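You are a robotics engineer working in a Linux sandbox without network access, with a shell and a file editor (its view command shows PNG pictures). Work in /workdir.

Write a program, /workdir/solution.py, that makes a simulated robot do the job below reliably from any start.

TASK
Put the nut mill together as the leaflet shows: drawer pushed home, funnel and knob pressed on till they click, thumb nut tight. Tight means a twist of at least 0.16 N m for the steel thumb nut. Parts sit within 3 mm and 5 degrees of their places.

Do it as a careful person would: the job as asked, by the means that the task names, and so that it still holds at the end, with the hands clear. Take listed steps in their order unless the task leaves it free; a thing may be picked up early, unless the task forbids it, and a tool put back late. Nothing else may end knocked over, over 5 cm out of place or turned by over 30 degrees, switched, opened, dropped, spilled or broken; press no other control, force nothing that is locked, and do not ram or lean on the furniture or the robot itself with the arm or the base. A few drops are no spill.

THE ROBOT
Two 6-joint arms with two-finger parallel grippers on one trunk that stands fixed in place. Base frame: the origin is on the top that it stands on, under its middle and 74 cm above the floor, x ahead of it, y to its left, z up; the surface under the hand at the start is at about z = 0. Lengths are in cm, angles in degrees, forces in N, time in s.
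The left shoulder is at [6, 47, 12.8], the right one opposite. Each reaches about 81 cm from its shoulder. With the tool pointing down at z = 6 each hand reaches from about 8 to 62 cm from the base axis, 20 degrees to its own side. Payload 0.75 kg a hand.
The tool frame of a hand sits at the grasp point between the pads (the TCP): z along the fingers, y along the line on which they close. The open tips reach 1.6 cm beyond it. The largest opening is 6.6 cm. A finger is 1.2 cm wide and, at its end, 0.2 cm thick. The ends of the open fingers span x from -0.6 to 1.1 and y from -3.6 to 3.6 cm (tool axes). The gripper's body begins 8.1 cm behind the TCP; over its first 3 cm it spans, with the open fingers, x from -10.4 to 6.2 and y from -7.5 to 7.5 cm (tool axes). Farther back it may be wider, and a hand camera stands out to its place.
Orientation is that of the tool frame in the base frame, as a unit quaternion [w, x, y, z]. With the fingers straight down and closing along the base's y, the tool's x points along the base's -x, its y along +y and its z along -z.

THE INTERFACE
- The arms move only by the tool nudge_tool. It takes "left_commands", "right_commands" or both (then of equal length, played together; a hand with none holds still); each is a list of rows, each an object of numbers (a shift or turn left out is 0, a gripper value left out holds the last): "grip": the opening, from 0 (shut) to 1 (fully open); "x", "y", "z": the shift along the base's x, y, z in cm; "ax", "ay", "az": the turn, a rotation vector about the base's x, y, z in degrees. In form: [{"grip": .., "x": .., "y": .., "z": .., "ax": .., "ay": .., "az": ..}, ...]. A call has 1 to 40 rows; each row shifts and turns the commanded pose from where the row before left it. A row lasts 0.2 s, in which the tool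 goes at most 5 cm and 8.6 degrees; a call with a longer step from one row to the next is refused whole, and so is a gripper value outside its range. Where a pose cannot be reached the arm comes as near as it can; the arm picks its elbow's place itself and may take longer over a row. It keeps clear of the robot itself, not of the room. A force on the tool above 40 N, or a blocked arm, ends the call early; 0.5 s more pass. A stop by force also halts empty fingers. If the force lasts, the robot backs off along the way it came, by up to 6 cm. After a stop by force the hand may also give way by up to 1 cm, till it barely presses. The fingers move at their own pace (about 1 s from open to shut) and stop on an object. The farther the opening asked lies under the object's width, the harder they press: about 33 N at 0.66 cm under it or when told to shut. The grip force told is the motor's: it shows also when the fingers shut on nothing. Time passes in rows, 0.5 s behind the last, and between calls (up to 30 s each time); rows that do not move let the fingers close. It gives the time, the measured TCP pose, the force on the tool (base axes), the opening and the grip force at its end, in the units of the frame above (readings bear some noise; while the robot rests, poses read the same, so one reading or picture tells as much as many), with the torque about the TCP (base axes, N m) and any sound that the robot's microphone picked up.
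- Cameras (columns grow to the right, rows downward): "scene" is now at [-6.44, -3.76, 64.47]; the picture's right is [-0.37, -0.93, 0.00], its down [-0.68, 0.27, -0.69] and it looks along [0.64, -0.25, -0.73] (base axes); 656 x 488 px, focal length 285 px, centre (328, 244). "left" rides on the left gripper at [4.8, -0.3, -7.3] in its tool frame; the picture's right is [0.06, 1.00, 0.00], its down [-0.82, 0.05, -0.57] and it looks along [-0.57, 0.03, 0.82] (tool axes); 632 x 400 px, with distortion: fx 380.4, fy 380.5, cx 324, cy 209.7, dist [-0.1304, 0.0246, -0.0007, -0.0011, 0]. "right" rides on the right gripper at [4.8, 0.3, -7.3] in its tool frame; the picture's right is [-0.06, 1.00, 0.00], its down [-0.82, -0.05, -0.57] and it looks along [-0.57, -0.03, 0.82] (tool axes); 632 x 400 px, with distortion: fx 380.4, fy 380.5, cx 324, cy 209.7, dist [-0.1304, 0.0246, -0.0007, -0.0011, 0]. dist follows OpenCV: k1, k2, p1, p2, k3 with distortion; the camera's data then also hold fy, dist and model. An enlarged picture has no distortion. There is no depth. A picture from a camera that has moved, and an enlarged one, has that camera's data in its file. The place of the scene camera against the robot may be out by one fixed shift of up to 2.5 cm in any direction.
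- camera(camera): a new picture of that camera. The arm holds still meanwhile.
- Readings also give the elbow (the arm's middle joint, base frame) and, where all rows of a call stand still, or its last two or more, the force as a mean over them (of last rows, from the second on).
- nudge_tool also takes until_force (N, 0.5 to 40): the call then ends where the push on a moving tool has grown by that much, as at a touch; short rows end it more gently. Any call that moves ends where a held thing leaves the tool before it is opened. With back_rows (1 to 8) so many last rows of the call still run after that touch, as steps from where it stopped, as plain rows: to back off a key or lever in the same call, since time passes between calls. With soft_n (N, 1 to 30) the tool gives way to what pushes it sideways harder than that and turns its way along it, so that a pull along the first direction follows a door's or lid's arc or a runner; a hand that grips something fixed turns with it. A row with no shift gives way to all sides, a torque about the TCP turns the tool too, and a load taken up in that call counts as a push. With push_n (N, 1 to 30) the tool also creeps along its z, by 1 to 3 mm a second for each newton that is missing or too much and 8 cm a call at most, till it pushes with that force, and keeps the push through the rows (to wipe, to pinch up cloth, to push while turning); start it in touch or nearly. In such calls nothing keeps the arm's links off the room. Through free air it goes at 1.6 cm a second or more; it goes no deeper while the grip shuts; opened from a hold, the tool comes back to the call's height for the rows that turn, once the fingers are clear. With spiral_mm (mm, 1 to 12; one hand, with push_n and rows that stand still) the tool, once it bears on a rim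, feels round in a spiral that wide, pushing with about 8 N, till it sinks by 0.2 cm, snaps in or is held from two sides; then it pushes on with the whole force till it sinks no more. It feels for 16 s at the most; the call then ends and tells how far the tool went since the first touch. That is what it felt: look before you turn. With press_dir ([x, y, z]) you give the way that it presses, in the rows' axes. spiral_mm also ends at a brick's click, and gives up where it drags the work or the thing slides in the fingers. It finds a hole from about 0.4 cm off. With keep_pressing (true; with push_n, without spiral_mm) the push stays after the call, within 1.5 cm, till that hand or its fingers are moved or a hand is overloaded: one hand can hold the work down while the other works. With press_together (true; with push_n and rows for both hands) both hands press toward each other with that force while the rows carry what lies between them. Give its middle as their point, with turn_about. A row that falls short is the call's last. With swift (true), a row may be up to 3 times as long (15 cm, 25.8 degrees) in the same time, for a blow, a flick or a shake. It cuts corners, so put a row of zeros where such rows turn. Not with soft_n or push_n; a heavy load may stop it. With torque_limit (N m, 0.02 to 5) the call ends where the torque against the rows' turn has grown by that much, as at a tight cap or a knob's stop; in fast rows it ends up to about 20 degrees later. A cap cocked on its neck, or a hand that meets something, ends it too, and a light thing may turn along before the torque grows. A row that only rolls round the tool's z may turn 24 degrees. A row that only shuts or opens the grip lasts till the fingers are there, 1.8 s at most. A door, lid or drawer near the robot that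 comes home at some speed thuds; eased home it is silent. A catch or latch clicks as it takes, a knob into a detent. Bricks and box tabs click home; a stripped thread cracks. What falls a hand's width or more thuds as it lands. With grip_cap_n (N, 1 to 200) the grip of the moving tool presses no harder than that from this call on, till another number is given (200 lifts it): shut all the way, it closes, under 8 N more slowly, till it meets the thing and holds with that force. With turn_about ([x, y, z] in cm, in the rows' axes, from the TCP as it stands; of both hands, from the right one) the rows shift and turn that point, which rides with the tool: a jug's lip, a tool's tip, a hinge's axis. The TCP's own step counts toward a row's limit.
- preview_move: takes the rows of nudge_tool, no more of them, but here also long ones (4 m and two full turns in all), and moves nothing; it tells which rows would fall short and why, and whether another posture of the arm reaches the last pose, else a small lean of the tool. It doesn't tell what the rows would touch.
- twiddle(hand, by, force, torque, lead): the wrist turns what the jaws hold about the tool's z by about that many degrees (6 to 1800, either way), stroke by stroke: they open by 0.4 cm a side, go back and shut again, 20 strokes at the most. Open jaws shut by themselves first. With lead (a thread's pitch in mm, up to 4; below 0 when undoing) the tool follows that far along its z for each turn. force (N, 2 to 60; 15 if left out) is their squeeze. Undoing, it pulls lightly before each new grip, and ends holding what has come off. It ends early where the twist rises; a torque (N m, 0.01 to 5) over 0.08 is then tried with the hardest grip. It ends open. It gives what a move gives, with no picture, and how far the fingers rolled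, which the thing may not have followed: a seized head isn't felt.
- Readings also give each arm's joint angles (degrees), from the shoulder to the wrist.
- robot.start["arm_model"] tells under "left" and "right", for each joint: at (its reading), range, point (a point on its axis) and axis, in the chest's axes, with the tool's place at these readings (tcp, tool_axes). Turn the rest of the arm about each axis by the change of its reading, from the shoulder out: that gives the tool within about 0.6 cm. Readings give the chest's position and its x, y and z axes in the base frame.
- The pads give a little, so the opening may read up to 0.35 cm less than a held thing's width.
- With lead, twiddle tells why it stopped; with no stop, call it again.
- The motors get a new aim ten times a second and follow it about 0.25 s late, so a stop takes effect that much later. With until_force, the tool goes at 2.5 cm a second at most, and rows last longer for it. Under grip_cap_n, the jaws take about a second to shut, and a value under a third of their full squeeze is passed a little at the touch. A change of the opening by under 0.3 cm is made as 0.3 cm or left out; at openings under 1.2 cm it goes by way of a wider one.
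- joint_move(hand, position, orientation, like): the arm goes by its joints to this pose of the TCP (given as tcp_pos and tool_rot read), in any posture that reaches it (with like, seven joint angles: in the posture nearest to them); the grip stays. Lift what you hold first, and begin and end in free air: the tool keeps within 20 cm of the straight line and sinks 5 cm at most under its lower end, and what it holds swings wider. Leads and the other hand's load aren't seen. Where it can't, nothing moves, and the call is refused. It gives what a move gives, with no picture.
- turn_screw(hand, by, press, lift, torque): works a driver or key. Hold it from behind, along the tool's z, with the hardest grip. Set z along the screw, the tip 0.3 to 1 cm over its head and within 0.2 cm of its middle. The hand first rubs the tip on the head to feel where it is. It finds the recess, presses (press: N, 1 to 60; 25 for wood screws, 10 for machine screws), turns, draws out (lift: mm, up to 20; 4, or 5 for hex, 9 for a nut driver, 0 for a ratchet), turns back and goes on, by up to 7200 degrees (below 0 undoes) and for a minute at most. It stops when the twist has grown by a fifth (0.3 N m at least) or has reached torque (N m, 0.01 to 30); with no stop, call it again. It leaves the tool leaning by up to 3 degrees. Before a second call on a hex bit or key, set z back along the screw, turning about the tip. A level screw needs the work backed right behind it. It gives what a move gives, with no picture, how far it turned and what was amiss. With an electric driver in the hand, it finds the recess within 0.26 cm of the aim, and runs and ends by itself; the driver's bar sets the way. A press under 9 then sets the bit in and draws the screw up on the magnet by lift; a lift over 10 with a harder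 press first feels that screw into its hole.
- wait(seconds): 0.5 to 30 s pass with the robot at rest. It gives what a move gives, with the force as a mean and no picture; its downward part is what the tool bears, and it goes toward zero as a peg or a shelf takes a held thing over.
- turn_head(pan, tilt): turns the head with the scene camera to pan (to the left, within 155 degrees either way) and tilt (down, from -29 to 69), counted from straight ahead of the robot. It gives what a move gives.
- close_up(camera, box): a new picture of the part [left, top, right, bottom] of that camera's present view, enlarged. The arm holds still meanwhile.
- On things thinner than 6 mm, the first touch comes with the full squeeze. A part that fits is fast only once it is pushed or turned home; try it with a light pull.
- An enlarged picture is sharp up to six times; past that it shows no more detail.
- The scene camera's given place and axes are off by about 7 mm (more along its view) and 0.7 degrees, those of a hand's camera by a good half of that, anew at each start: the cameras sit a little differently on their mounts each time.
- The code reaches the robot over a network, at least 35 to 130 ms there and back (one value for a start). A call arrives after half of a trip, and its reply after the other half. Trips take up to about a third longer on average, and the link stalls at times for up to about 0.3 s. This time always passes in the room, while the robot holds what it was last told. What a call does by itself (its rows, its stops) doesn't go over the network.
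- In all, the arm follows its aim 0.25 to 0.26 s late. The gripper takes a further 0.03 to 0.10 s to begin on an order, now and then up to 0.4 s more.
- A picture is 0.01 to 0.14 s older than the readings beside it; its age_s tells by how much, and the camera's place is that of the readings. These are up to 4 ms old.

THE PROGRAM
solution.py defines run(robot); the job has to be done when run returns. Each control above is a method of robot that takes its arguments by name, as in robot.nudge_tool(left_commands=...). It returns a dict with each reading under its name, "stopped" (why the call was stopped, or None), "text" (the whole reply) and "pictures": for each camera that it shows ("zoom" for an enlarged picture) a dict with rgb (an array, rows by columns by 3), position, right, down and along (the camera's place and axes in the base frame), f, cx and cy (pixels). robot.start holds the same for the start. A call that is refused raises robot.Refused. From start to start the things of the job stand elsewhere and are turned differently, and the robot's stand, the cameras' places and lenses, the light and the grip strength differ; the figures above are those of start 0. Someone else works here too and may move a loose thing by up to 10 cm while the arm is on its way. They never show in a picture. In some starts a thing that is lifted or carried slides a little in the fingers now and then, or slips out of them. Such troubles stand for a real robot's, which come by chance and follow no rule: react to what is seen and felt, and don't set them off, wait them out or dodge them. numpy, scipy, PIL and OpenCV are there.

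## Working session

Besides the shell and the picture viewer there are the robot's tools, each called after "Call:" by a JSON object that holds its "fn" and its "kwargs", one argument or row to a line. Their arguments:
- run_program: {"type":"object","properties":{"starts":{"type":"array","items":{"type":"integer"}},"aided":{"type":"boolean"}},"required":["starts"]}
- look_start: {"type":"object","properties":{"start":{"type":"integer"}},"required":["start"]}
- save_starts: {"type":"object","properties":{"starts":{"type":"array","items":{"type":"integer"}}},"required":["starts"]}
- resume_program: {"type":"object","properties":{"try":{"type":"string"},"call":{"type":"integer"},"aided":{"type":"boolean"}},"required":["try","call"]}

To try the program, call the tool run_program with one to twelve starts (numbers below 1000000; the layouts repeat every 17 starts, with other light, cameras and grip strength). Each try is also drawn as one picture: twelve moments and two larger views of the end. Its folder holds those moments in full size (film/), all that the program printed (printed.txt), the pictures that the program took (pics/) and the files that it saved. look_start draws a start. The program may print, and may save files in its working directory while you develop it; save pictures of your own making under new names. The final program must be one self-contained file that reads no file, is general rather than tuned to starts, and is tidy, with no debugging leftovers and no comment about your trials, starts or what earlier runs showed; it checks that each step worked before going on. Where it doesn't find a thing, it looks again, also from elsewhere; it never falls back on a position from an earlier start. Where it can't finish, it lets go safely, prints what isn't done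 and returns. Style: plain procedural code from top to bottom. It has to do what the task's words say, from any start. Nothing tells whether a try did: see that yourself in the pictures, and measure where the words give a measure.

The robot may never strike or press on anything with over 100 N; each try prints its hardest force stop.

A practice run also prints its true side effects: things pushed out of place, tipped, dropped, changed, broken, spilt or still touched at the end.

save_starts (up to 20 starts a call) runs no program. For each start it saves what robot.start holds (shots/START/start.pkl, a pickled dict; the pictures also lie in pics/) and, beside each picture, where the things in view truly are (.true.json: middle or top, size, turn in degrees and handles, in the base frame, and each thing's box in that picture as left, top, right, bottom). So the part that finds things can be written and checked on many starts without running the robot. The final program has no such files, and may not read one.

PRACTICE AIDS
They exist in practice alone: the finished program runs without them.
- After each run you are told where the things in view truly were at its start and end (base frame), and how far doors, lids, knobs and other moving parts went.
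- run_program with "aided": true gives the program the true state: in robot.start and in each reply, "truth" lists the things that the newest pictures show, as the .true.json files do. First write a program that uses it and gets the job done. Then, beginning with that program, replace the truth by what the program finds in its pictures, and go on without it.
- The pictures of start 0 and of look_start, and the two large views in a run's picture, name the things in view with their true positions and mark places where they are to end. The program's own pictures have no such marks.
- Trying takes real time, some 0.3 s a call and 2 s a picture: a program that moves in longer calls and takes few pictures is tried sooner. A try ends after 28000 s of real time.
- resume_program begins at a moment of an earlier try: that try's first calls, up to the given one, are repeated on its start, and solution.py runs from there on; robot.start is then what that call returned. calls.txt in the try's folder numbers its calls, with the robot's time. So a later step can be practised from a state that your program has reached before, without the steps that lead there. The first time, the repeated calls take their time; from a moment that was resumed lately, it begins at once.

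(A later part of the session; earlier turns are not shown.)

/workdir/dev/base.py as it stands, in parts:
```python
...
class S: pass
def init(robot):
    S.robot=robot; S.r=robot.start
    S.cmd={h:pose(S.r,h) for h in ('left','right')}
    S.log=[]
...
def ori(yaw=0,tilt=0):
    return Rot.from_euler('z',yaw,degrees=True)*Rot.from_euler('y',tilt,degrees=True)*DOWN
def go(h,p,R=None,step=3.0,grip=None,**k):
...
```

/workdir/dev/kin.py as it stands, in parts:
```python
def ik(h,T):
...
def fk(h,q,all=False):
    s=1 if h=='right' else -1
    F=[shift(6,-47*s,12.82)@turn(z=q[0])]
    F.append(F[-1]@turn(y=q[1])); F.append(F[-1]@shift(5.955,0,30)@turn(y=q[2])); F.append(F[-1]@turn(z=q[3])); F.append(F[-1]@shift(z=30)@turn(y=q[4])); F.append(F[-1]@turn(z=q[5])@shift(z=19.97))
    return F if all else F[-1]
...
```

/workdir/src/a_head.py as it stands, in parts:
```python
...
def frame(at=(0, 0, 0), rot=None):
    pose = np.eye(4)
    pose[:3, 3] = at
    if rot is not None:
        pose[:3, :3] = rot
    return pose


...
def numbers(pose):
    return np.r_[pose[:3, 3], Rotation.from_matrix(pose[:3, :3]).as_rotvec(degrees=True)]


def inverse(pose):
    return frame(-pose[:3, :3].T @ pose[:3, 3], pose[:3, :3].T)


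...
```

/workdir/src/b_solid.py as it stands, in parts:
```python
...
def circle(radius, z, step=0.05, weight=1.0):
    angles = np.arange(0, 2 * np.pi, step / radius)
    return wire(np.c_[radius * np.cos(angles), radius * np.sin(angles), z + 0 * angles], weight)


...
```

```bash
cd /workdir && cat dev/base.py dev/kin.py dev/e4.py dev/vis.py dev/cal0.py
```

```text
import numpy as np, time, pickle
from scipy.spatial.transform import Rotation as Rot
np.set_printoptions(precision=2, suppress=True, linewidth=200)
DOWN=Rot.from_rotvec([0,np.pi,0])
def pose(r,h):
    q=r[h+'_tool_rot']
    return np.array(r[h+'_tcp_pos'],float), Rot.from_quat([q[1],q[2],q[3],q[0]])
class S: pass
def init(robot):
    S.robot=robot; S.r=robot.start
    S.cmd={h:pose(S.r,h) for h in ('left','right')}
    S.log=[]
def show(tag,h):
    r=S.r; p,R=pose(r,h)
    print(tag,'t',r['time'],p,(R*DOWN.inv()).as_rotvec(degrees=True),'F',r[h+'_wrist_force'],'w',r[h+'_gripper_width'],r[h+'_joint angles'],r['stopped'])
def ori(yaw=0,tilt=0):
    return Rot.from_euler('z',yaw,degrees=True)*Rot.from_euler('y',tilt,degrees=True)*DOWN
def go(h,p,R=None,step=3.0,grip=None,**k):
    p0,R0=S.cmd[h]
    if R is None: R=R0
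    p=np.array(p,float)
    d=p-p0; w=(R*R0.inv()).as_rotvec(degrees=True)
    n=int(max(1,np.ceil(np.linalg.norm(d)/step),np.ceil(np.linalg.norm(w)/8)))
    row=dict(zip(('x','y','z','ax','ay','az'),map(float,np.r_[d,w]/n)))
    if grip is not None: row['grip']=grip
    while n>0:
        S.r=S.robot.nudge_tool(**{h+'_commands':[row]*min(n,40)},**k); n-=40
    S.cmd[h]=(p,R)
    if S.r['stopped'] or 'short' in S.r['text']:
        print('STOP',S.r['stopped'],[l for l in S.r['text'].split('\n') if 'short' in l]); S.cmd[h]=pose(S.r,h)
    return S.r
def pic(cam,box=None,tag=''):
    r=S.robot.camera(camera=cam) if box is None else S.robot.close_up(camera=cam,box=[int(b) for b in box])
    p=r['pictures'][cam if box is None else 'zoom']
    S.log.append(dict(cam=cam,box=box,tag=tag,pic=p,r={k:v for k,v in S.r.items() if k!='pictures'},truth=r.get('truth')))
    return p
def dump(name='log.pkl'):
    pickle.dump(dict(log=S.log,model=S.robot.start.get('arm_model')),open(name,'wb'))
def proj(p,X):
    d=np.array(X)-p['position']
    return np.array([p['cx']+p['f']*d@p['right']/(d@p['along']), p['cy']+p['f']*d@p['down']/(d@p['along'])])
def zoom_at(cam,p,X,z,tag=''):
    u=proj(p,X); H,W=p['rgb'].shape[:2]
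    w,h=W/z/2,H/z/2
    u=np.clip(u,[w,h],[W-w,H-h])
    return pic(cam,[u[0]-w,u[1]-h,u[0]+w,u[1]+h],tag)
def ik(h,T):
    s=1 if h=='right' else -1
    w=T[:3,3]-19.97*T[:3,2]-[6,-47*s,12.82]
    q1=np.degrees(np.arctan2(w[1],w[0])); r=np.hypot(w[0],w[1]); d=np.hypot(r,w[2])
    L1=np.hypot(30,5.955); L2=30
    if d>L1+L2-.01: return None
    a=np.degrees(np.arctan2(r,w[2]))-np.degrees(np.arccos((L1*L1+d*d-L2*L2)/(2*L1*d)))
    q2=a-np.degrees(np.arctan2(5.955,30))
    e=L1*np.array([np.sin(np.radians(a)),np.cos(np.radians(a))])
    fa=np.degrees(np.arctan2(r-e[0],w[2]-e[1])); q4=fa-q2
    R=(turn(z=q1)@turn(y=fa))[:3,:3].T@T[:3,:3]
    q5,q6,q7=Rotation.from_matrix(R).as_euler('ZYZ',degrees=True)
    return np.array([q1,q2,q4,q5,q6,q7])
def fk(h,q,all=False):
    s=1 if h=='right' else -1
    F=[shift(6,-47*s,12.82)@turn(z=q[0])]
    F.append(F[-1]@turn(y=q[1])); F.append(F[-1]@shift(5.955,0,30)@turn(y=q[2])); F.append(F[-1]@turn(z=q[3])); F.append(F[-1]@shift(z=30)@turn(y=q[4])); F.append(F[-1]@turn(z=q[5])@shift(z=19.97))
    return F if all else F[-1]
def okq(h,q):
    if q is None: return False
    return -100<q[1]<68 and 4<q[2]<175 and 15<q[4]<123 and abs(q[5])<170 and abs(q[3])<100 and fk(h,q,True)[2][1,3]>-52
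def rp(h):
    r=S.r; q=r[h+'_tool_rot']; return frame(r[h+'_tcp_pos'],Rotation.from_quat(q[1:]+q[:1]).as_matrix())
def send(h,qs,**k):
    rows=[]; T=S.aim
    for q in qs:
        N=fk(h,q); rows.append(dict(zip(('x','y','z','ax','ay','az'),map(float,np.r_[N[:3,3]-T[:3,3],numbers(N@inverse(T))[3:]])))); T=N
    S.r=S.robot.nudge_tool(**{h+'_commands':rows},**k); S.aim=T
def run(robot):
    init(robot); h='right'; np.set_printoptions(precision=3)
    go('left',[30,40,30],ori(0)); go(h,[36,-17,27],ori(30))
    S.aim=frame(S.cmd[h][0],S.cmd[h][1].as_matrix()); T0=S.aim.copy(); rng=np.random.default_rng(1)
    def rep(T): return np.r_[rp(h)[:3,3]-T[:3,3],ik(h,rp(h))-ik(h,T)]
    for name,amp,n,rep_ in (('direct',0,1,1),('d.5x8',.5,8,1),('d.8x10',.8,10,1),('d.5x8 slow',.5,8,2),('d.8x16',.8,16,1),('d1.5x12',1.5,12,1)):
        E=[]
        for i in range(8):
            T=shift(*rng.uniform(-.5,.5,3))@T0@turn(*rng.uniform(-1,1,3)); q=ik(h,T)
            send(h,[q+amp*(1-k/n)*(-1)**k*np.array([.5,.7,1,1,1,1]) for k in range(n) for _ in range(rep_)]+[q]); E.append(rep(T))
            if name=='direct': print(E[-1])
        print(name,'mean',np.mean(E,0),'sd',np.std(E,0))
    for k in range(3):
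        S.r=robot.wait(seconds=2); print('wait',rep(T))
    lo,hi=np.zeros(6),np.zeros(6); c=ik(h,S.aim)
    for s in (1,-1):
        c=c+s*1.2; send(h,[c,c]); (hi if s>0 else lo)[:]=c-ik(h,rp(h))
    print('lo',lo,'hi',hi)
    for i in range(10):
        T=shift(*rng.uniform(-.3,.3,3))@T0 if i<5 else shift(z=-.2)@T; out=[]
        for it in range(3):
            q=ik(h,rp(h)); d=ik(h,T)-q
            c=np.where(d>.03,q+d+hi,np.where(d<-.03,q+d+lo,q+(lo+hi)/2)); send(h,[c,c]); q1=ik(h,rp(h))
            hi=np.where(q1-q>.1,.5*hi+.5*(c-q1),hi); lo=np.where(q1-q<-.1,.5*lo+.5*(c-q1),lo); out.append(rep(T)[:3])
        print(np.concatenate(out),rep(T)[3:])
    print('lo',lo,'hi',hi)
import sys,pickle
for f in ('a_head','b_solid','c_view'): exec(open('/workdir/src/%s.py'%f).read())
from PIL import Image
np.set_printoptions(precision=3, suppress=True, linewidth=200)
def draw(view,items,scale=1,gain=1.0,crop=None):
    im=np.clip(view.rgb*gain,0,255).astype(np.uint8)
    im=cv2.resize(im,None,fx=scale,fy=scale,interpolation=cv2.INTER_CUBIC) if scale!=1 else im.copy()
    allp=[]
    for shape,pose in items:
        e=visible_edges(view,shape,pose,gap=4)
        if len(e.point)<1: continue
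        find_edges(e,3); m,t=misfit(e,e.spots,1.0); allp.append(e.spots)
        for u,mm,tt in zip(e.spots,m,t):
            col=(0,255,0) if abs(mm)<1.5 and tt>.02 else (255,0,255)
            x,y=np.round((u+.5)*scale-.5).astype(int); im[max(y,0):y+(2 if scale>1 else 1),max(x,0):x+(2 if scale>1 else 1)]=col
    if crop and allp:
        p=np.vstack(allp)*scale; c=(p.min(0)+p.max(0))/2; h=max((p.max(0)-p.min(0)).max()/2*1.2,40)
        M=np.array([[crop/2/h,0,crop/2-c[0]*crop/2/h],[0,crop/2/h,crop/2-c[1]*crop/2/h]])
        im=cv2.warpAffine(im,M,(crop,crop),flags=cv2.INTER_AREA)
    return im
def sheet(ims,path,cols=3,labels=None):
    w=max(i.shape[1] for i in ims); h=max(i.shape[0] for i in ims)
    W=np.zeros((h*((len(ims)+cols-1)//cols),w*cols,3),np.uint8)
    for k,i in enumerate(ims):
        i=i.copy()
        if labels: cv2.putText(i,str(labels[k]),(3,14),0,.45,(255,255,0),1)
        W[k//cols*h:k//cols*h+i.shape[0],k%cols*w:k%cols*w+i.shape[1]]=i
    Image.fromarray(W).save(path)
def dimfit(make,P,free,groups,slack,rounds=4,reach=(8,5,3,3),psig=0.3,verbose=True):
    """groups: list of [views,pose]; fits dims + per-group poses"""
    P=dict(P); P0=dict(P); nf=len(free); slack=np.array(slack,float); fi=np.flatnonzero(slack); centres=[g[1] for g in groups]
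    for rd in range(rounds):
        rc=reach[min(rd,len(reach)-1)]
        cache={};data=[]
        for gi,g in enumerate(groups):
            for v in g[0]:
                ex=getattr(v,'ex',{}); key=str(ex)
                if key not in cache: cache[key]=make({**P,**ex}),[make({**P,**ex,k:P[k]+1e-5}) for k in free]
                shape,shapes=cache[key]
                e=visible_edges(v,shape,g[1])
                if len(e.point)<6: continue
                find_edges(e,rc); eye=moved(inverse(g[1]),v.pose[:3,3])
                J=np.zeros((len(e.point),nf+len(fi)*len(groups))); n0=len(all_edges(shape,eye)[0])
                for k,s in enumerate(shapes):
                    pt=all_edges(s,eye)[0]
                    if len(pt)==n0: J[:,k]=np.clip(dot(pixels(v,moved(g[1],pt[e.index]))-e.spots,e.normal)/1e-5,-2000,2000)
                for k,a in enumerate(fi):
                    J[:,nf+gi*len(fi)+k]=dot(pixels(v,moved(g[1]@motion(np.eye(6)[a]*1e-4),e.point))-e.spots,e.normal)/1e-4
                data.append((e,J))
        x=np.zeros(J.shape[1]); x0=np.r_[[P[k]-P0[k] for k in free],np.concatenate([numbers(inverse(c)@g[1])[fi] for c,g in zip(centres,groups)])]
        pr=np.diag(np.r_[[psig]*nf,np.tile(slack[fi],len(groups))]**-2.)
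        for sp in np.geomspace(rc/2,max(rc/5,.8),6):
            H=pr.copy(); b=pr@(x+x0); ms=[]
            for e,J in data:
                m,t=misfit(e,e.spots+(J@x)[:,None]*e.normal,sp); w=t*e.weight/(4*sp*sp)
                H+=(J.T*w)@J; b+=(J.T*w)@m; ms.append(np.where(t>.02,m,9))
            x-=np.linalg.solve(H,b)
        for k,n in enumerate(free): P[n]+=x[k]
        for gi,g in enumerate(groups):
            d=np.zeros(6); d[fi]=x[nf+gi*len(fi):][:len(fi)]; g[1]=g[1]@motion(d)
    ms=np.concatenate(ms); sd=np.sqrt(np.diag(np.linalg.inv(H)))
    if verbose:
        print('n',len(ms),'inl',np.mean(abs(ms)<1.5).round(2),'rms',np.sqrt(np.mean(ms[abs(ms)<1.5]**2)).round(2))
        print(', '.join('%s=%.3f(%.3f)'%(n,P[n],sd[k]) for k,n in enumerate(free)))
    return P
exec(open('dev/vis.py').read()); exec(open('dev/kin.py').read())
def rpose(r,h):
    q=r[h+'_tool_rot']; return frame(r[h+'_tcp_pos'],Rotation.from_quat(q[1:]+q[:1]).as_matrix())
def calib(B,res,h):
    res=[r for r in res if r[2].support>.75]
    Ms=[inverse(rpose(e['r'],h))@v.pose for e,v,f in res]
    M=frame(np.mean([m[:3,3] for m in Ms],0),Rotation.from_matrix([m[:3,:3] for m in Ms]).mean().as_matrix())
    res=[r for r in res if ik(h,r[1].pose@inverse(M)) is not None]
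    qs=[ik(h,v.pose@inverse(M)) for e,v,f in res]
    qr=np.array([np.array(e['r'][h+'_joint angles'])[[0,1,3,4,5,6]] for e,v,f in res])*([1]*6 if h=='right' else [-1,1,1,-1,1,-1])
    print('ik-reading',(qs-qr).mean(0),(qs-qr).std(0))
    def resid(x,raw=False):
        out=[]
        for (e,v,f),q in zip(res,qs):
            cam=motion(x[12:18])@fk(h,q+x[:6])@M@motion(x[6:12])
            d=numbers(inverse(f.pose)@v.pose@inverse(cam)@B)
            out.append(d if raw else d/[.03,.03,.06,.15,.15,.1])
        return np.array(out) if raw else np.r_[np.ravel(out),x/np.r_[[3]*6,[.5]*3,[.5]*3,[.2]*3,.2,.2,.3]]
    s=least_squares(resid,np.zeros(18),loss='soft_l1'); x=s.x
    print(h,x,np.median(abs(resid(x,True)),0)*1.48)
    return M,x
if __name__=='__main__':
    D=pickle.load(open('dev/bodyfits.pkl','rb'))
    C={k:calib(*D[k],k[1]) for k in D}
    pickle.dump(C,open('dev/cal.pkl','wb'))
def calview(e,C):
    v=make_view(e['pic']); h=e['cam']; M,x=C
    q=ik(h,v.pose@inverse(M))
    if q is None: q=np.array(e['r'][h+'_joint angles'])[[0,1,3,4,5,6]]*([1]*6 if h=='right' else [-1,1,1,-1,1,-1])
    v.pose=motion(x[12:18])@fk(h,q+x[:6])@M@motion(x[6:12]); return v
```

```bash
cd /workdir && cat dev/parts.py dev/fb2.py dev/ff2.py dev/e3.py dev/e2.py dev/ml.py; rm -f dev/bodyfits.pkl; df -h /workdir /tmp; free -g
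```

```text
def mk_bush(P):
    g=SimpleNamespace(**P); return [lathe([(g.ri,0),(g.ro-g.c,0),(g.ro,g.c),(g.ro,g.h-g.c),(g.ro-g.c,g.h),(g.ri,g.h)],step=.04)]
def mk_ring(P):
    g=SimpleNamespace(**P); return [lathe([(g.rb,0),(g.ro,0),(g.ro,g.h),(g.ri,g.h)],step=.08)]+[block(x,(-g.lw,g.lw),(g.l0,g.l1),step=.08,crease=1) for x in ((2.7,g.lx),(-g.lx,-2.7))]
def mk_cone(P):
    g=SimpleNamespace(**P); return [lathe([(0,0),(g.r0,0),(g.r1,g.z1),(g.r1,g.z2),(0,g.z2)],step=.08),block((-g.s,g.s),(-g.s,g.s),(g.z2,g.h),step=.06,rounding=g.c,crease=.5),circle(g.ri,g.h)]
def mk_crank(P):
    g=SimpleNamespace(**P); return [block((-g.a,g.a),(-g.a,g.a),(0,g.h),step=.1,rounding=g.c,crease=.5,pocket=((-g.s,g.s),(-g.s,g.s),(0,g.h))),block((g.a,g.l),(-g.w,g.w),(g.z0,g.t),step=.1,rounding=g.c2,crease=.3),lathe([(0,g.t),(g.pr,g.t),(g.pr,g.ph-g.pc),(g.pr-g.pd,g.ph),(0,g.ph)],step=.05,place=shift(g.px))]
def mk_funnel(P):
    g=SimpleNamespace(**P); return [lathe([(g.r0-.3,0),(g.r0,0),(g.r0,g.z1),(g.rt,g.h),(g.ru,g.h),(g.r2,g.z2),(g.ri,g.z2),(g.ri,g.z2-g.th),(g.r0-.3,g.z2-g.th)],step=.12)]
def mk_knob(P):
    g=SimpleNamespace(**P); return [lathe([(0,0),(g.r0,0),(g.r0,g.z0),(g.r1,g.z1),(g.r2,g.z2),(g.r3,g.z3),(g.r4,g.h),(0,g.h)],step=.05,crease=0)]
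def mk_drawer(P):
    g=SimpleNamespace(**P); return [block((-g.ft,0),(-g.fw,g.fw),(g.f0,g.fh),step=.15,rounding=g.c,crease=.3),block((0,g.l),(-g.w,g.w),(0,g.h),step=.15,rounding=g.c2,crease=.3,pocket=((g.t0,g.l-g.t),(g.t-g.w,g.w-g.t),(.5,g.h))),
        lathe([(0,g.ft),(g.ks,g.ft),(g.ks,g.k0),(g.kr,g.k0),(g.kr,g.k1-.1),(g.kr-.1,g.k1),(0,g.k1)],step=.08,place=shift(z=g.kz)@turn(y=-90))]
PARTS=dict(
 bush=(mk_bush,dict(ri=.47,ro=.8,h=1,c=.06)),
 washer=(mk_bush,dict(ri=.45,ro=1.3,h=.8,c=.05)),
 nut=(mk_bush,dict(ri=.42,ro=1.49,h=1.6,c=.05)),
 ring=(mk_ring,dict(rb=1.9,ro=2.75,h=3,ri=2.4,lw=.4,l0=.3,l1=2.2,lx=3.25)),
 cone=(mk_cone,dict(r0=1.6,r1=1.1,z1=2.5,z2=7.4,s=.7,h=8.65,c=.08,ri=.46)),
 crank=(mk_crank,dict(a=1.5,h=1.2,c=.08,s=.76,l=9.6,w=.85,z0=0,t=1,c2=.1,pr=.4,ph=2.2,pc=.15,pd=.1,px=8.7)),
 funnel=(mk_funnel,dict(r0=3.5,z1=3.4,rt=5.7,h=6.4,ru=5.45,r2=3.1,z2=3.4,ri=2.2,th=.2)),
 knob=(mk_knob,dict(r0=.9,z0=1,r1=1.2,z1=1.7,r2=1.35,z2=2.3,r3=1.2,z3=2.85,r4=.75,h=3.2)),
 drawer=(mk_drawer,dict(ft=.8,fw=5.4,f0=0,fh=4.5,c=.2,l=10,w=4.45,h=4.2,c2=.15,t0=.5,t=.6,ks=.45,k0=1.8,kr=1.,k1=2.9,kz=2.25)))
exec(open('dev/vis.py').read()); exec(open('dev/kin.py').read())
import time
P=dict(xb=7,by=7.5,bl=21.8,zb=1.3,tx=5.8,ty=6.02,zt=7.45,zu=5.95,wx=5.44,wo=5.6,wi=4.62,rc=3.305,ri=2.92,zc=9.45,zbr=6.4,rh=2.2,rs=.4,rt=.3,top=18.5,ch=.2,bx=.6,rb=.25,rr=.19,zh=6.4,wb=5.5,txb=5.83)
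def make(P):
    g=SimpleNamespace(**P)
    return [block((g.xb-g.bl,g.xb),(-g.by,g.by),(0,g.zb),rounding=g.rb),
      block((-g.tx,g.txb),(-g.ty,g.ty),(g.zu,g.zt),rounding=g.rr),
      block((-g.wx,g.wb),(g.wi,g.wo),(g.zb,g.zu),rounding=.1),
      block((-g.wx,g.wb),(-g.wo,-g.wi),(g.zb,g.zu),rounding=.1),
      block((g.wb-.8,g.wb),(-g.wi,g.wi),(g.zb,g.zu),outline=0),
      lathe([(g.rc,g.zt),(g.rc,g.zc),(g.ri,g.zc),(g.ri,g.zt)],slot=.7,crease=.3),
      lathe([(0,g.zt),(g.rs,g.zt),(g.rs,g.top-g.ch),(g.rt,g.top),(0,g.top)],step=.06)]
shape=make(P)
if __name__=='__main__':
  out={}
  for run,b in (('006_start0',(33.6,-17.5,-94)),('006_start4',(33.5,-16,-88)),('006_start13',(32.1,-17,-90))):
    L=pickle.load(open('runs/%s/log.pkl'%run,'rb'))['log']; B=standing(b[0],b[1],b[2]+90)@shift(3.9)
    for h in ('right','left'):
        es=[e for e in L if e['cam']==h and e['tag']=='body']
        mx=np.percentile([e['pic']['rgb'].max(2) for e in es],80,axis=0)
        mask=cv2.dilate((mx<55).astype(np.uint8),np.ones((9,9)))
        res=[]; t0=time.time()
        for e in es:
            v=make_view(e['pic']); v.free=1-mask.astype(np.float32)
            best=None
            for sc,pose,d in slide_search(v,shape,[B@turn(z=a) for a in (-6,-3,0,3,6)],50,shrink=3,keep=5):
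                sw=v.pose@turn(*np.degrees([-d[1]/v.focal[0],d[0]/v.focal[0],0]))@inverse(v.pose)
                f=fit_shape([v],shape,sw@pose,[2,2,2,5,5,5],reaches=(12,12,8,5,3,3))
                if best is None or f.support>best.support: best=f
            res.append((e,v,best))
        print(run,h,time.time()-t0,np.array([r[2].support for r in res]).round(2))
        out[run,h]=(B,res)
  pickle.dump(out,open('dev/bodyfits.pkl','wb'))
__name__='x'
exec(open('dev/cal0.py').read())
C=pickle.load(open('dev/cal.pkl','rb'))
P={'ax': 0.8045, 'ay': 0.044, 'az': 1.5085, 'bx': -0.125, 'by': 0.0344, 'bz': 1.42, 'cx': -2.06, 'cy': 0.617, 'dx': 1.624, 'dy': 1.328, 'oy': 0.164, 'ox': 0.8045, 'ex': -0.125, 'ey': 0.0344}
def mkf(P):
    g=SimpleNamespace(**P); out=[]
    for s in (1,-1):
        for a,b,t0,t1,n in (((g.ax,g.ay,g.az),(g.bx,g.by,g.bz),.15,.85,12),((g.ex,g.ey,g.bz),(g.cx,g.cy,-3),.03,1.2,60),((g.ox,g.oy,g.az),(g.dx,g.dy,-2),.03,.85,50)):
            a,b=np.array(a),np.array(b); out.append(wire((a+np.linspace(t0,t1,n)[:,None]*(b-a)+[0,g.w/2,0])*[1,s,1]))
    return out
groups=[]
for (run,h),(M,x) in C.items():
    L=pickle.load(open('runs/%s/log.pkl'%run,'rb'))['log']; vs=[]
    for e in L:
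        if e['cam']==h and e['tag'].startswith('fingers') and e['r'][h+'_gripper_width']>1:
            v=make_view(e['pic']); v.pose=M@motion(x[6:12]); v.ex=dict(w=e['r'][h+'_gripper_width']); vs.append(v)
    print([v.ex['w'] for v in vs])
    groups.append([vs,np.eye(4)])
P=dimfit(mkf,P,list(P),groups,[.05,.05,.05,.2,.2,.5],reach=(14,10,8,5,3,3),rounds=6,psig=.5)
for g in groups: print(numbers(g[1]))
sheet([draw(v,[(mkf({**P,**v.ex}),g[1])],gain=2.5) for g in groups[:2] for v in (g[0][0],g[0][2],g[0][3])],'pics/a.png',3)
def run(robot):
    init(robot)
    tr={t['name']:t for t in robot.start['truth']}
    b=tr['red mill body']; B=standing(*b['centre'][:2],b['yaw']+90)@shift(x=3.9)
    go('right',[30,-45,30],ori(0)); go('left',[30,40,30],ori(0))
    robot.turn_head(pan=-15,tilt=60)
    p=pic('scene',tag='scene'); zoom_at('scene',p,b['centre'],2.6,'scenebody')
    rng=np.random.default_rng(int(b['centre'][0]*10))
    for h,N in (('right',45),('left',20)):
        sh=np.array([6,47 if h=='left' else -47])
        n=0
        while n<N:
            X=B[:3,3]+[-2,0,7]+rng.normal(size=3)*[2,2,0]
            yaw=rng.uniform(-100,170) if h=='right' else rng.uniform(-120,0)
            R=ori(yaw,rng.uniform(-25,25))*Rot.from_euler('x',rng.normal()*8,degrees=True)
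            P=X-R.apply(np.array([4.8,0,-7.3])+np.array([-.57,0,.82])*rng.uniform(20,42))
            T=frame(P,R.as_matrix())
            if P[2]<(23 if np.hypot(*(P[:2]-B[:2,3]))<19 else 14) or P[0]>42 or P[1]<-44 or P[0]<12 or P[1]>22: continue
            p0,R0=S.cmd[h]; good=True; qp=ik(h,frame(p0,R0.as_matrix()))
            w=(R*R0.inv()).as_rotvec()
            for t in np.linspace(0,1,25):
                Pt=p0+(P-p0)*t; q=ik(h,frame(Pt,(Rot.from_rotvec(w*t)*R0).as_matrix()))
                if not okq(h,q) or abs(q-qp).max()>40 or (Pt[2]<22.5 and np.hypot(*(Pt[:2]-B[:2,3]))<18): good=False; break
                qp=q
            if not good: continue
            go(h,P,R); pic(h,tag='body'); n+=1
        go(h,[*S.cmd[h][0][:2],max(24,S.cmd[h][0][2])]); go(h,[30,40 if h=='left' else -40,26],ori(0))
    for h in ('right','left'):
        go(h,[20,-12 if h=='right' else 25,24],ori(60 if h=='right' else -60,10))
        for g in (1,.7,.45,.25,.1,0,.25,.45,1):
            S.r=robot.nudge_tool(**{h+'_commands':[{'grip':g}]}); pic(h,tag='fingers %g'%g)
        if h=='right':
            p=pic('scene',tag='scene'); zoom_at('scene',p,S.cmd[h][0]+[0,0,8],1.7,'grip')
            go(h,[20,-12,24],ori(-30,0)); p=pic('scene',tag='scene'); zoom_at('scene',p,S.cmd[h][0]+[0,0,8],1.7,'grip')
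        go(h,[30,40 if h=='left' else -40,26],ori(0))
    dump()
def look_at(h,X,dist,yaw,tilt):
    R=ori(yaw,tilt)
    cam=np.array([4.8,0,-7.3]); ax=np.array([-.57,0,.82])
    return np.array(X)-R.apply(cam+ax*dist),R
def run(robot):
    init(robot)
    go('right',[30,-45,30],ori(0)); go('left',[30,40,30],ori(0))
    robot.turn_head(pan=-15,tilt=60)
    p=pic('scene')
    T=dict(body=(33.6,-17.5,6),drawer=(28.9,3.1,2.3),ring=(47.5,10.5,1.5),bush=(32.3,13.6,.5),cone=(37.2,14.9,4.3),crank=(25.3,-36.6,1.1),washer=(43.5,-4.6,.4),funnel=(40.2,-34.2,3.2),knob=(39.2,-48.7,1.6),nut=(19.1,-26.2,.8))
    for n in T:
        zoom_at('scene',p,T[n],6 if n!='body' else 3.2,n)
    Z=dict(drawer=(24,1.3),ring=(17,2.5),bush=(20,6),cone=(20,2.5),crank=(19,1.8),washer=(22,6),funnel=(24,1.5),knob=(16,4),nut=(19,5))
    for h,names in (('left',('drawer','ring','bush','cone')),('right',('crank','washer','funnel','knob','nut'))):
        sh=np.array([6,47 if h=='left' else -47])
        for n in names:
            d=np.array(T[n][:2])-sh; y0=np.degrees(np.arctan2(d[1],d[0]))
            for yaw,tilt in ((0,15),(0,-30),(70,0),(-70,0)):
                P,R=look_at(h,T[n],Z[n][0]+(4 if tilt<0 else 0),y0+yaw,tilt)
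                pts=np.array([P+R.apply(v) for v in ([0,0,1.6],[0,0,0],[0,0,-4],[0,7,-8],[0,-7,-8],[0,0,-8],[6,0,-8],[-6,0,-8])])
                dd=np.linalg.norm(pts[:,:2]-[37.5,-17.8],axis=1)
                if ((dd<6)&(pts[:,2]<21)).any() or ((dd<11)&(pts[:,2]<12)).any(): print('skip',n,yaw,tilt); continue
                go(h,[*S.cmd[h][0][:2],25]); go(h,[*P[:2],25],R); go(h,P,R)
                p=pic(h,tag=n); zoom_at(h,p,T[n],Z[n][1]*0.8,n)
        go(h,[*S.cmd[h][0][:2],26]); go(h,[30,40 if h=='left' else -45,28],ori(0))
    dump()
import sys,pickle
from PIL import Image, ImageDraw
# usage: ml.py log.pkl out cols scale idx...
L=pickle.load(open(sys.argv[1],'rb'))['log']
out,cols,sc=sys.argv[2],int(sys.argv[3]),float(sys.argv[4]); ids=[int(a) for a in sys.argv[5:]]
ims=[Image.fromarray(L[i]['pic']['rgb']) for i in ids]
ims=[i.resize((int(i.width*sc),int(i.height*sc)),Image.LANCZOS) if sc!=1 else i for i in ims]
w=max(i.width for i in ims); h=max(i.height for i in ims)
W=Image.new('RGB',(w*cols,h*((len(ims)+cols-1)//cols)))
for k,i in enumerate(ims):
    ImageDraw.Draw(i).text((3,3),'%d %s'%(ids[k],L[ids[k]]['tag']),fill=(255,255,0))
    W.paste(i,((k%cols)*w,(k//cols)*h))
W.save(out)
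Filesystem      Size  Used Avail Use% Mounted on
/dev/vda        252G  1.9G   80G   3% /
/dev/vda        252G  1.9G   80G   3% /
               total        used        free      shared  buff/cache   available
Mem:               3           0           3           0           0           3
Swap:              0           0           0
```

View /workdir/start0/pics/000_scene.png

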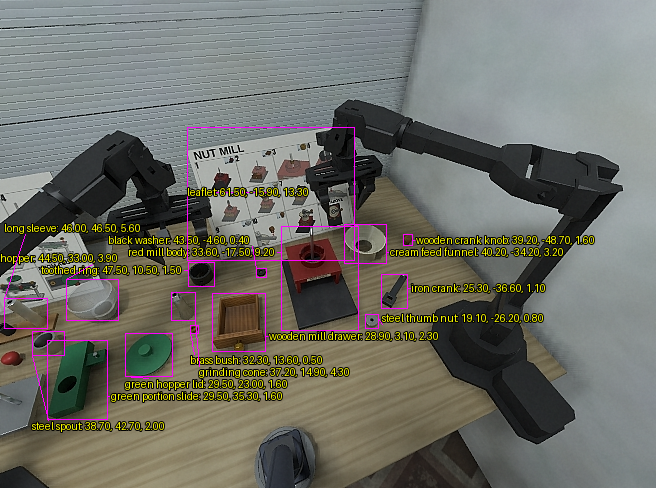

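```bash
cd /workdir && python3 - <<'E'
import pickle
L=pickle.load(open('runs/005_start0/log.pkl','rb'))['log']
print([(i,e['cam'][0],e['tag'],e['box'] is not None) for i,e in enumerate(L)])
import json,glob
for s in range(17):
    f=sorted(glob.glob('shots/%d/pics/*scene*.true.json'%s))[0]
    J=json.load(open(f))
    if s==0: print(J if isinstance(J,dict) and len(str(J))<3000 else str(J)[:1500])
E
python3 dev/ml.py runs/005_start0/log.pkl pics/a.png 4 0.55 0 1 2 3 4 5 6 7 8 9 10; ls pics
```

```text
[(0, 's', '', False), (1, 's', 'body', True), (2, 's', 'drawer', True), (3, 's', 'ring', True), (4, 's', 'bush', True), (5, 's', 'cone', True), (6, 's', 'crank', True), (7, 's', 'washer', True), (8, 's', 'funnel', True), (9, 's', 'knob', True), (10, 's', 'nut', True), (11, 'l', 'drawer', False), (12, 'l', 'drawer', True), (13, 'l', 'drawer', False), (14, 'l', 'drawer', True), (15, 'l', 'drawer', False), (16, 'l', 'drawer', True), (17, 'l', 'drawer', False), (18, 'l', 'drawer', True), (19, 'l', 'ring', False), (20, 'l', 'ring', True), (21, 'l', 'ring', False), (22, 'l', 'ring', True), (23, 'l', 'ring', False), (24, 'l', 'ring', True), (25, 'l', 'ring', False), (26, 'l', 'ring', True), (27, 'l', 'bush', False), (28, 'l', 'bush', True), (29, 'l', 'bush', False), (30, 'l', 'bush', True), (31, 'l', 'bush', False), (32, 'l', 'bush', True), (33, 'l', 'bush', False), (34, 'l', 'bush', True), (35, 'l', 'cone', False), (36, 'l', 'cone', True), (37, 'l', 'cone', False), (38, 'l', 'cone', True), (39, 'l', 'cone', False), (40, 'l', 'cone', True), (41, 'l', 'cone', False), (42, 'l', 'cone', True), (43, 'r', 'crank', False), (44, 'r', 'crank', True), (45, 'r', 'crank', False), (46, 'r', 'crank', True), (47, 'r', 'crank', False), (48, 'r', 'crank', True), (49, 'r', 'crank', False), (50, 'r',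 'crank', True), (51, 'r', 'washer', False), (52, 'r', 'washer', True), (53, 'r', 'funnel', False), (54, 'r', 'funnel', True), (55, 'r', 'funnel', False), (56, 'r', 'funnel', True), (57, 'r', 'funnel', False), (58, 'r', 'funnel', True), (59, 'r', 'funnel', False), (60, 'r', 'funnel', True), (61, 'r', 'knob', False), (62, 'r', 'knob', True), (63, 'r', 'knob', False), (64, 'r', 'knob', True), (65, 'r', 'knob', False), (66, 'r', 'knob', True), (67, 'r', 'knob', False), (68, 'r', 'knob', True), (69, 'r', 'nut', False), (70, 'r', 'nut', True), (71, 'r', 'nut', False), (72, 'r', 'nut', True), (73, 'r', 'nut', False), (74, 'r', 'nut', True), (75, 'r', 'nut', False), (76, 'r', 'nut', True)]
{'time_s': 0.0, 'things': [{'name': 'red mill body', 'centre': [33.6, -17.5, 9.2], 'size': [15.0, 21.8, 18.5], 'yaw': -94.0, 'tilt': 0, 'foot_top_z': [0.0, 18.5], 'box': [281, 226, 358, 330]}, {'name': 'wooden mill drawer', 'centre': [28.9, 3.1, 2.3], 'size': [10.8, 12.9, 4.5], 'yaw': -100.0, 'tilt': 0, 'foot_top_z': [0.0, 4.5], 'box': [212, 293, 265, 351]}, {'name': 'toothed ring', 'centre': [47.5, 10.5, 1.5], 'size': [6.5, 5.5, 3.0], 'yaw': -2.0, 'tilt': 0, 'foot_top_z': [0.0, 3.0], 'box': [188, 262, 214, 286]}, {'name': 'brass bush', 'centre': [32.3, 13.6, 0.5], 'size': [1.6, 1.6, 1.0], 'yaw': -131.0, 'tilt': 0, 'foot_top_z': [0.0, 1.0], 'box': [190, 325, 198, 333]}, {'name': 'grinding cone', 'centre': [37.2, 14.9, 4.3], 'size': [3.3, 3.1, 8.6], 'yaw': -84.0, 'tilt': 0, 'foot_top_z': [0.0, 8.7], 'box': [171, 292, 195, 320]}, {'name': 'iron crank', 'centre': [25.3, -36.6, 1.1], 'size': [11.1, 3.0, 2.2], 'yaw': -56.0, 'tilt': 0, 'foot_top_z': [0.0, 2.2], 'box': [381, 274, 407, 308]}, {'name': 'black washer', 'centre': [43.5, -4.6, 0.4], 'size': [2.6, 2.6, 0.8], 'yaw': -29.0, 'tilt': 0, 'foot_top_z':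 [0.0, 0.8], 'box': [256, 268, 266, 277]}, {'name': 'cream feed funnel', 'centre': [40.2, -34.2, 3.2], 'size': [11.6, 11.3, 6.4], 'yaw': 100.0, 'tilt': 0, 'foot_top_z': [0.0, 6.4], 'box': [344, 224, 386, 263]}, {'name': 'wooden crank knob', 'centre': [39.2, -48.7, 1.6], 'size': [2.7, 2.7, 3.2], 'yaw': 163.0, 'tilt': 0, 'foot_top_z': [0.0, 3.2], 'box': [403, 234, 412, 245]}, {'name': 'steel thumb nut', 'centre': [19.1, -26.2, 0.8], 'size': [3.0, 3.0, 1.6], 'yaw': -89.0, 'tilt': 0, 'foot_top_z': [0.0, 1.6], 'box': [365, 314, 378, 328]}, {'name': 'green hopper lid', 'centre': [29.5, 23.0, 1.6], 'size': [9.4, 9.4, 3.2], 'yaw': 90.0, 'tilt': 0, 'foot_top_z': [0.0, 3.2], 'box': [125, 333, 172, 376]}, {'name': 'leaflet', 'centre': [61.5, -15.9, 13.3], 'size': [42.0, 19.3, 26.5], 'yaw': -89.0, 'tilt': 0, 'foot_top_z': [0.0, 26.5], 'box': [187, 127, 354, 260]}, {'name': 'hopper', 'centre': [44.5, 33.0, 3.9], 'size': [9.0, 8.8, 7.8], 'yaw': 90.0, 'tilt': 0, 'foot_top_z': [0.0, 7.8], 'box': [66, 279, 118, 320]}, {'name': 'green portion slide', 'centre': [29.5, 35.3, 1.6], 'size': [13.9, 7.8, 3.2], 'yaw': 0.0, 'tilt': 0, 'foot_top_z': [0.0, 3.2], 'box': [47, 340, 107, 419]}, {'name': 'steel spout', 'centre': [38.7, 42.7, 2.0], 'size': [4.1, 4.1, 4.0], 'yaw': 90.0, 'tilt': 0, 'foot_top_z': [0.0, 4.0], 'box': [32, 331, 64, 355]}, {'name': 'long sleeve', 'centre': [46.0, 46.5, 5.6], 'size': [2.0, 2.0, 9.5], 'yaw': 90.0, 'tilt': 0, 'foot_top_z': [0.8, 10.3], 'box': [4, 298, 47, 328]}]}
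a.png
b.png
leaf.png
scenes0.png
scenes1.png
scenes2.png
```

View /workdir/pics/a.png

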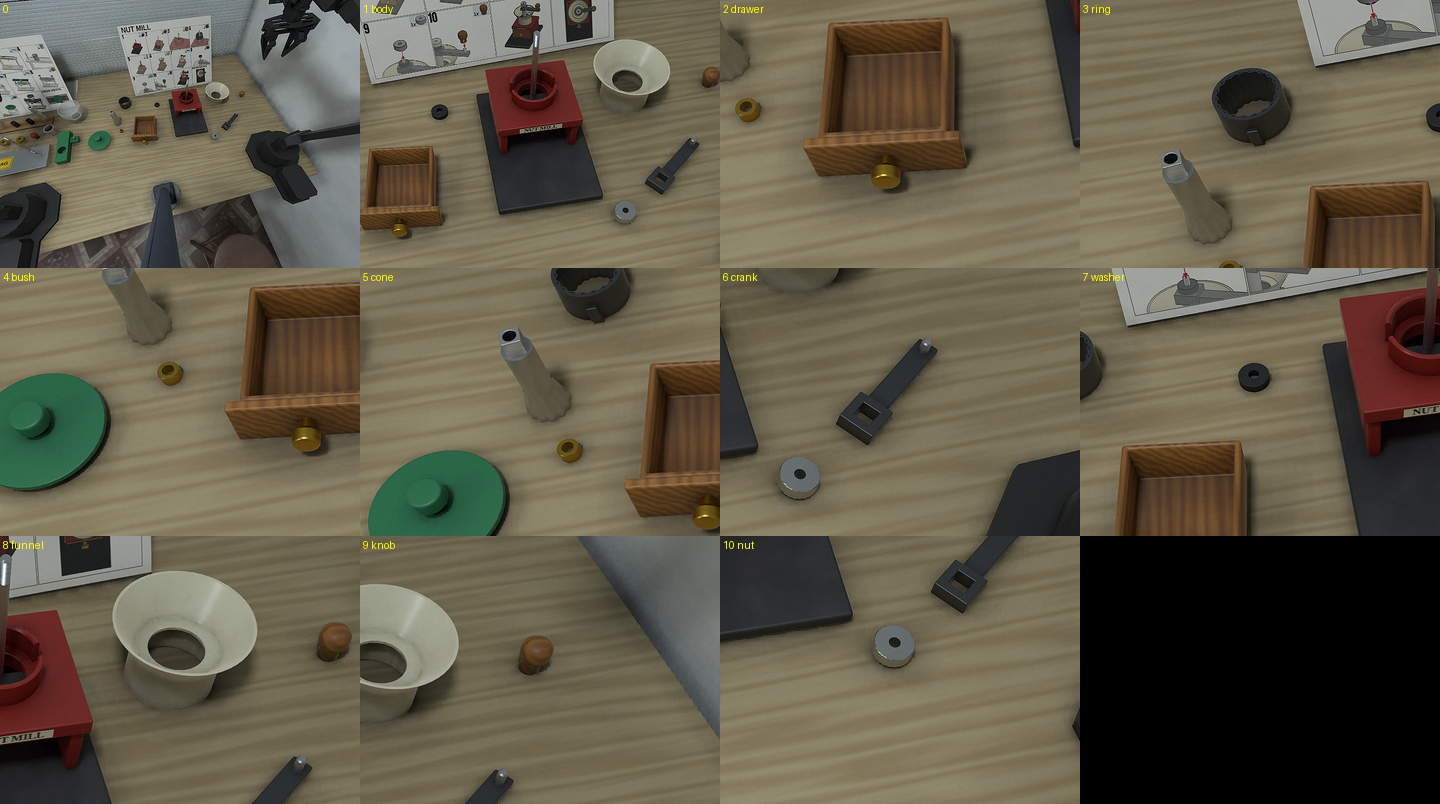

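```bash
cd /workdir && cat > dev/lay.py <<'E'
import json,glob,numpy as np,cv2,pickle
NAMES={'red mill body':'body','wooden mill drawer':'drawer','toothed ring':'ring','brass bush':'bush','grinding cone':'cone','iron crank':'crank','black washer':'washer','cream feed funnel':'funnel','wooden crank knob':'knob','steel thumb nut':'nut'}
def layout(s):
    T={}
    for f in sorted(glob.glob('/workdir/shots/%d/pics/*.true.json'%s)):
        for t in json.load(open(f))['things']: T[NAMES.get(t['name'],t['name'])]=t
    return T
if __name__=='__main__':
    ims=[]
    for s in range(17):
        T=layout(s); k=4.2
        im=np.full((int(75*k),int(112*k),3),255,np.uint8)
        P=lambda x,y:(int((50-y)*k),int((68-x)*k))
        for sy in (47,-47):
            cv2.circle(im,P(6,sy),int(58*k),(200,200,255),1); cv2.circle(im,P(6,sy),int(9*k),(100,100,100),1)
        for n,t in T.items():
            c=np.array(t['centre'][:2]); a=np.radians(t['yaw']); u=np.array([np.cos(a),np.sin(a)]); v=np.array([-u[1],u[0]]); sx,sy=np.array(t['size'][:2])/2
            pts=np.array([P(*(c+i*sx*u+j*sy*v)) for i,j in ((1,1),(1,-1),(-1,-1),(-1,1))])
            col=(0,0,0) if n in NAMES.values() else (0,160,0)
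            cv2.polylines(im,[pts],True,col,1)
            if n in NAMES.values(): cv2.putText(im,n[:3] if n!='body' else '',P(*(c+[-3,3])),0,.38,(0,0,255),1)
            if n=='crank': cv2.circle(im,P(*(c-4.05*u)),3,(255,0,0),-1)
            if n=='drawer': cv2.circle(im,P(*(c-6*v)),3,(255,0,0),-1)
        cv2.putText(im,str(s),(3,15),0,.6,(0,0,0),2); cv2.rectangle(im,(0,0),im.shape[1::-1],(0,0,0))
        ims.append(im); print(s,[n for n in NAMES.values() if n not in T])
    ims.append(ims[0]*0)
    cv2.imwrite('/workdir/pics/a.png',np.vstack([np.hstack(ims[i:i+3]) for i in (0,3,6)]))
    cv2.imwrite('/workdir/pics/b.png',np.vstack([np.hstack(ims[i:i+3]) for i in (9,12,15)]))
E
python3 dev/lay.py
```

```text
0 []
1 []
2 []
3 []
4 []
5 ['bush']
6 ['bush']
7 []
8 []
9 []
10 ['bush']
11 []
12 []
13 []
14 []
15 []
16 []
```

View /workdir/pics/a.png

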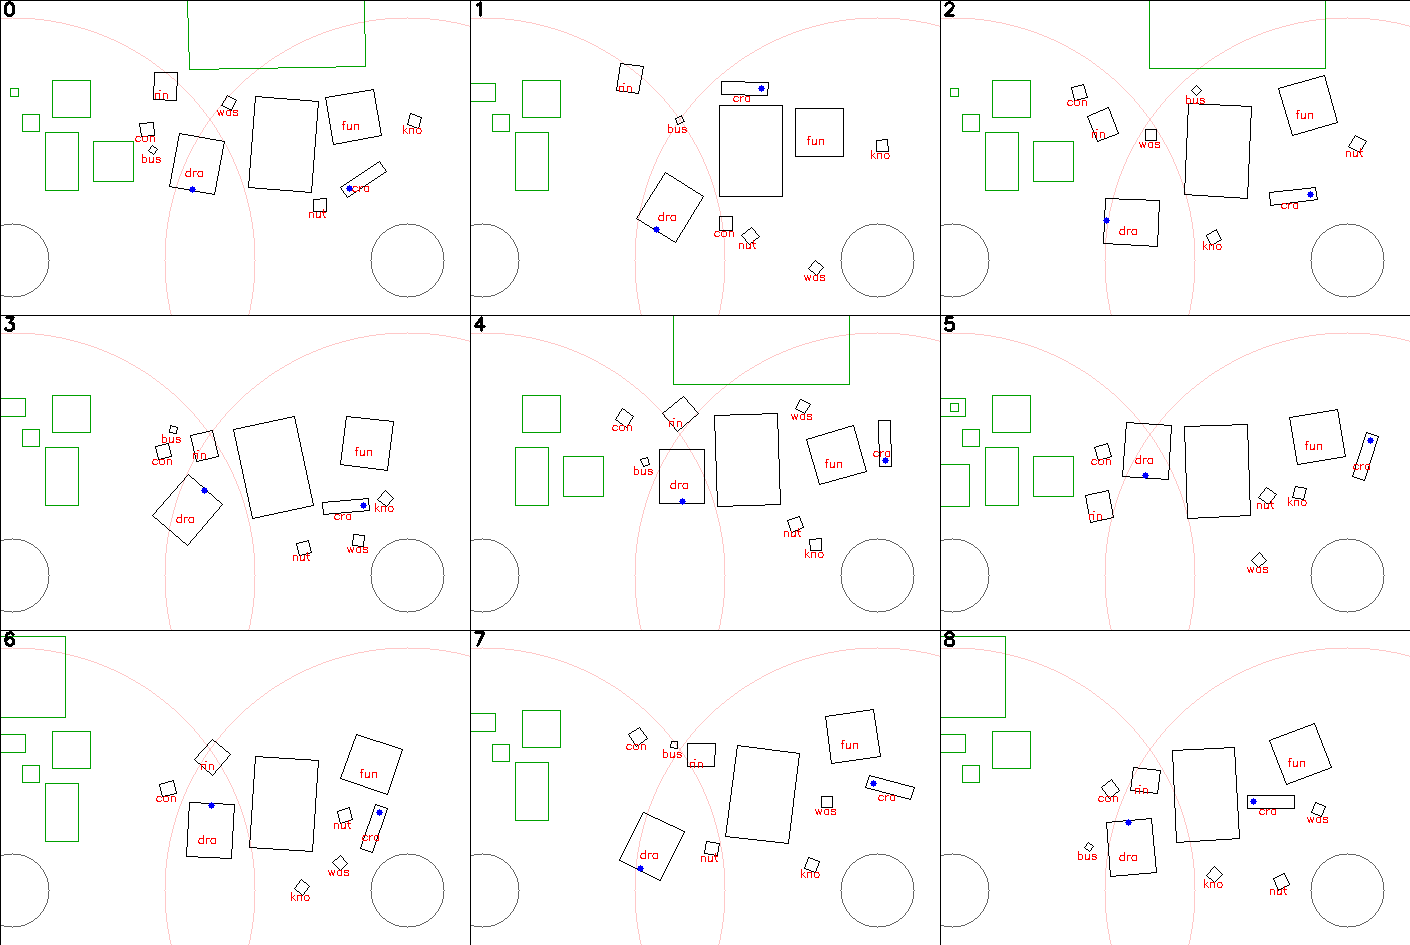

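View /workdir/pics/b.png

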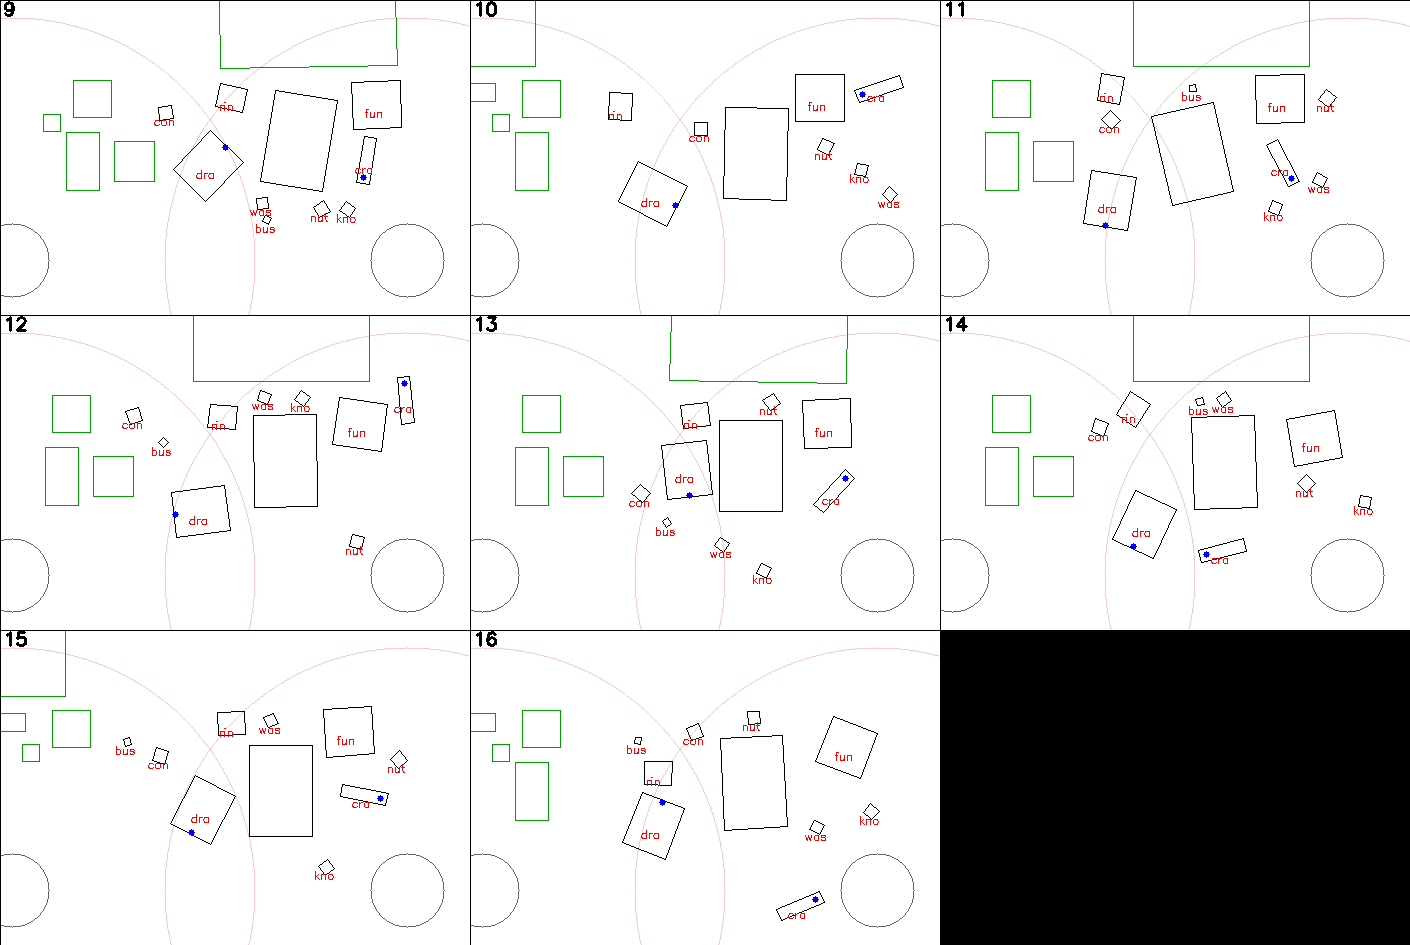

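```bash
cd /workdir && cat > dev/e5.py <<'E'
def rp(h):
    r=S.r; q=r[h+'_tool_rot']; return frame(r[h+'_tcp_pos'],Rotation.from_quat(q[1:]+q[:1]).as_matrix())
def send(h,qs,**k):
    rows=[]; T=S.aim
    for q in qs:
        N=fk(h,q); rows.append(dict(zip(('x','y','z','ax','ay','az'),map(float,np.r_[N[:3,3]-T[:3,3],numbers(N@inverse(T))[3:]])))); T=N
    S.r=S.robot.nudge_tool(**{h+'_commands':rows},**k); S.aim=T
def run(robot):
    init(robot); h='right'; np.set_printoptions(precision=3)
    go('left',[30,40,30],ori(0)); go(h,[36,-17,27],ori(30))
    S.aim=frame(S.cmd[h][0],S.cmd[h][1].as_matrix()); c=ik(h,S.aim); out=[]
    for d in [-1.5]+[.1]*25+[0]*3+[-.1]*25+[0]*3+[.5]*5+[-.5]*5+[.03]*5+[1.5,0,0,0,-1.5,0,0,0]:
        c=c+d; send(h,[c]); out.append(np.r_[S.r['time'],c,ik(h,rp(h)),S.r[h+'_wrist_force']])
    np.save('out.npy',out); print(S.r['text']); print(S.r[h+'_tcp_pos'],S.r[h+'_tool_rot'],S.r[h+'_joint angles'])
E
cat src/a_head.py dev/base.py dev/kin.py dev/e5.py > solution.py
```

```text
(no output)
```

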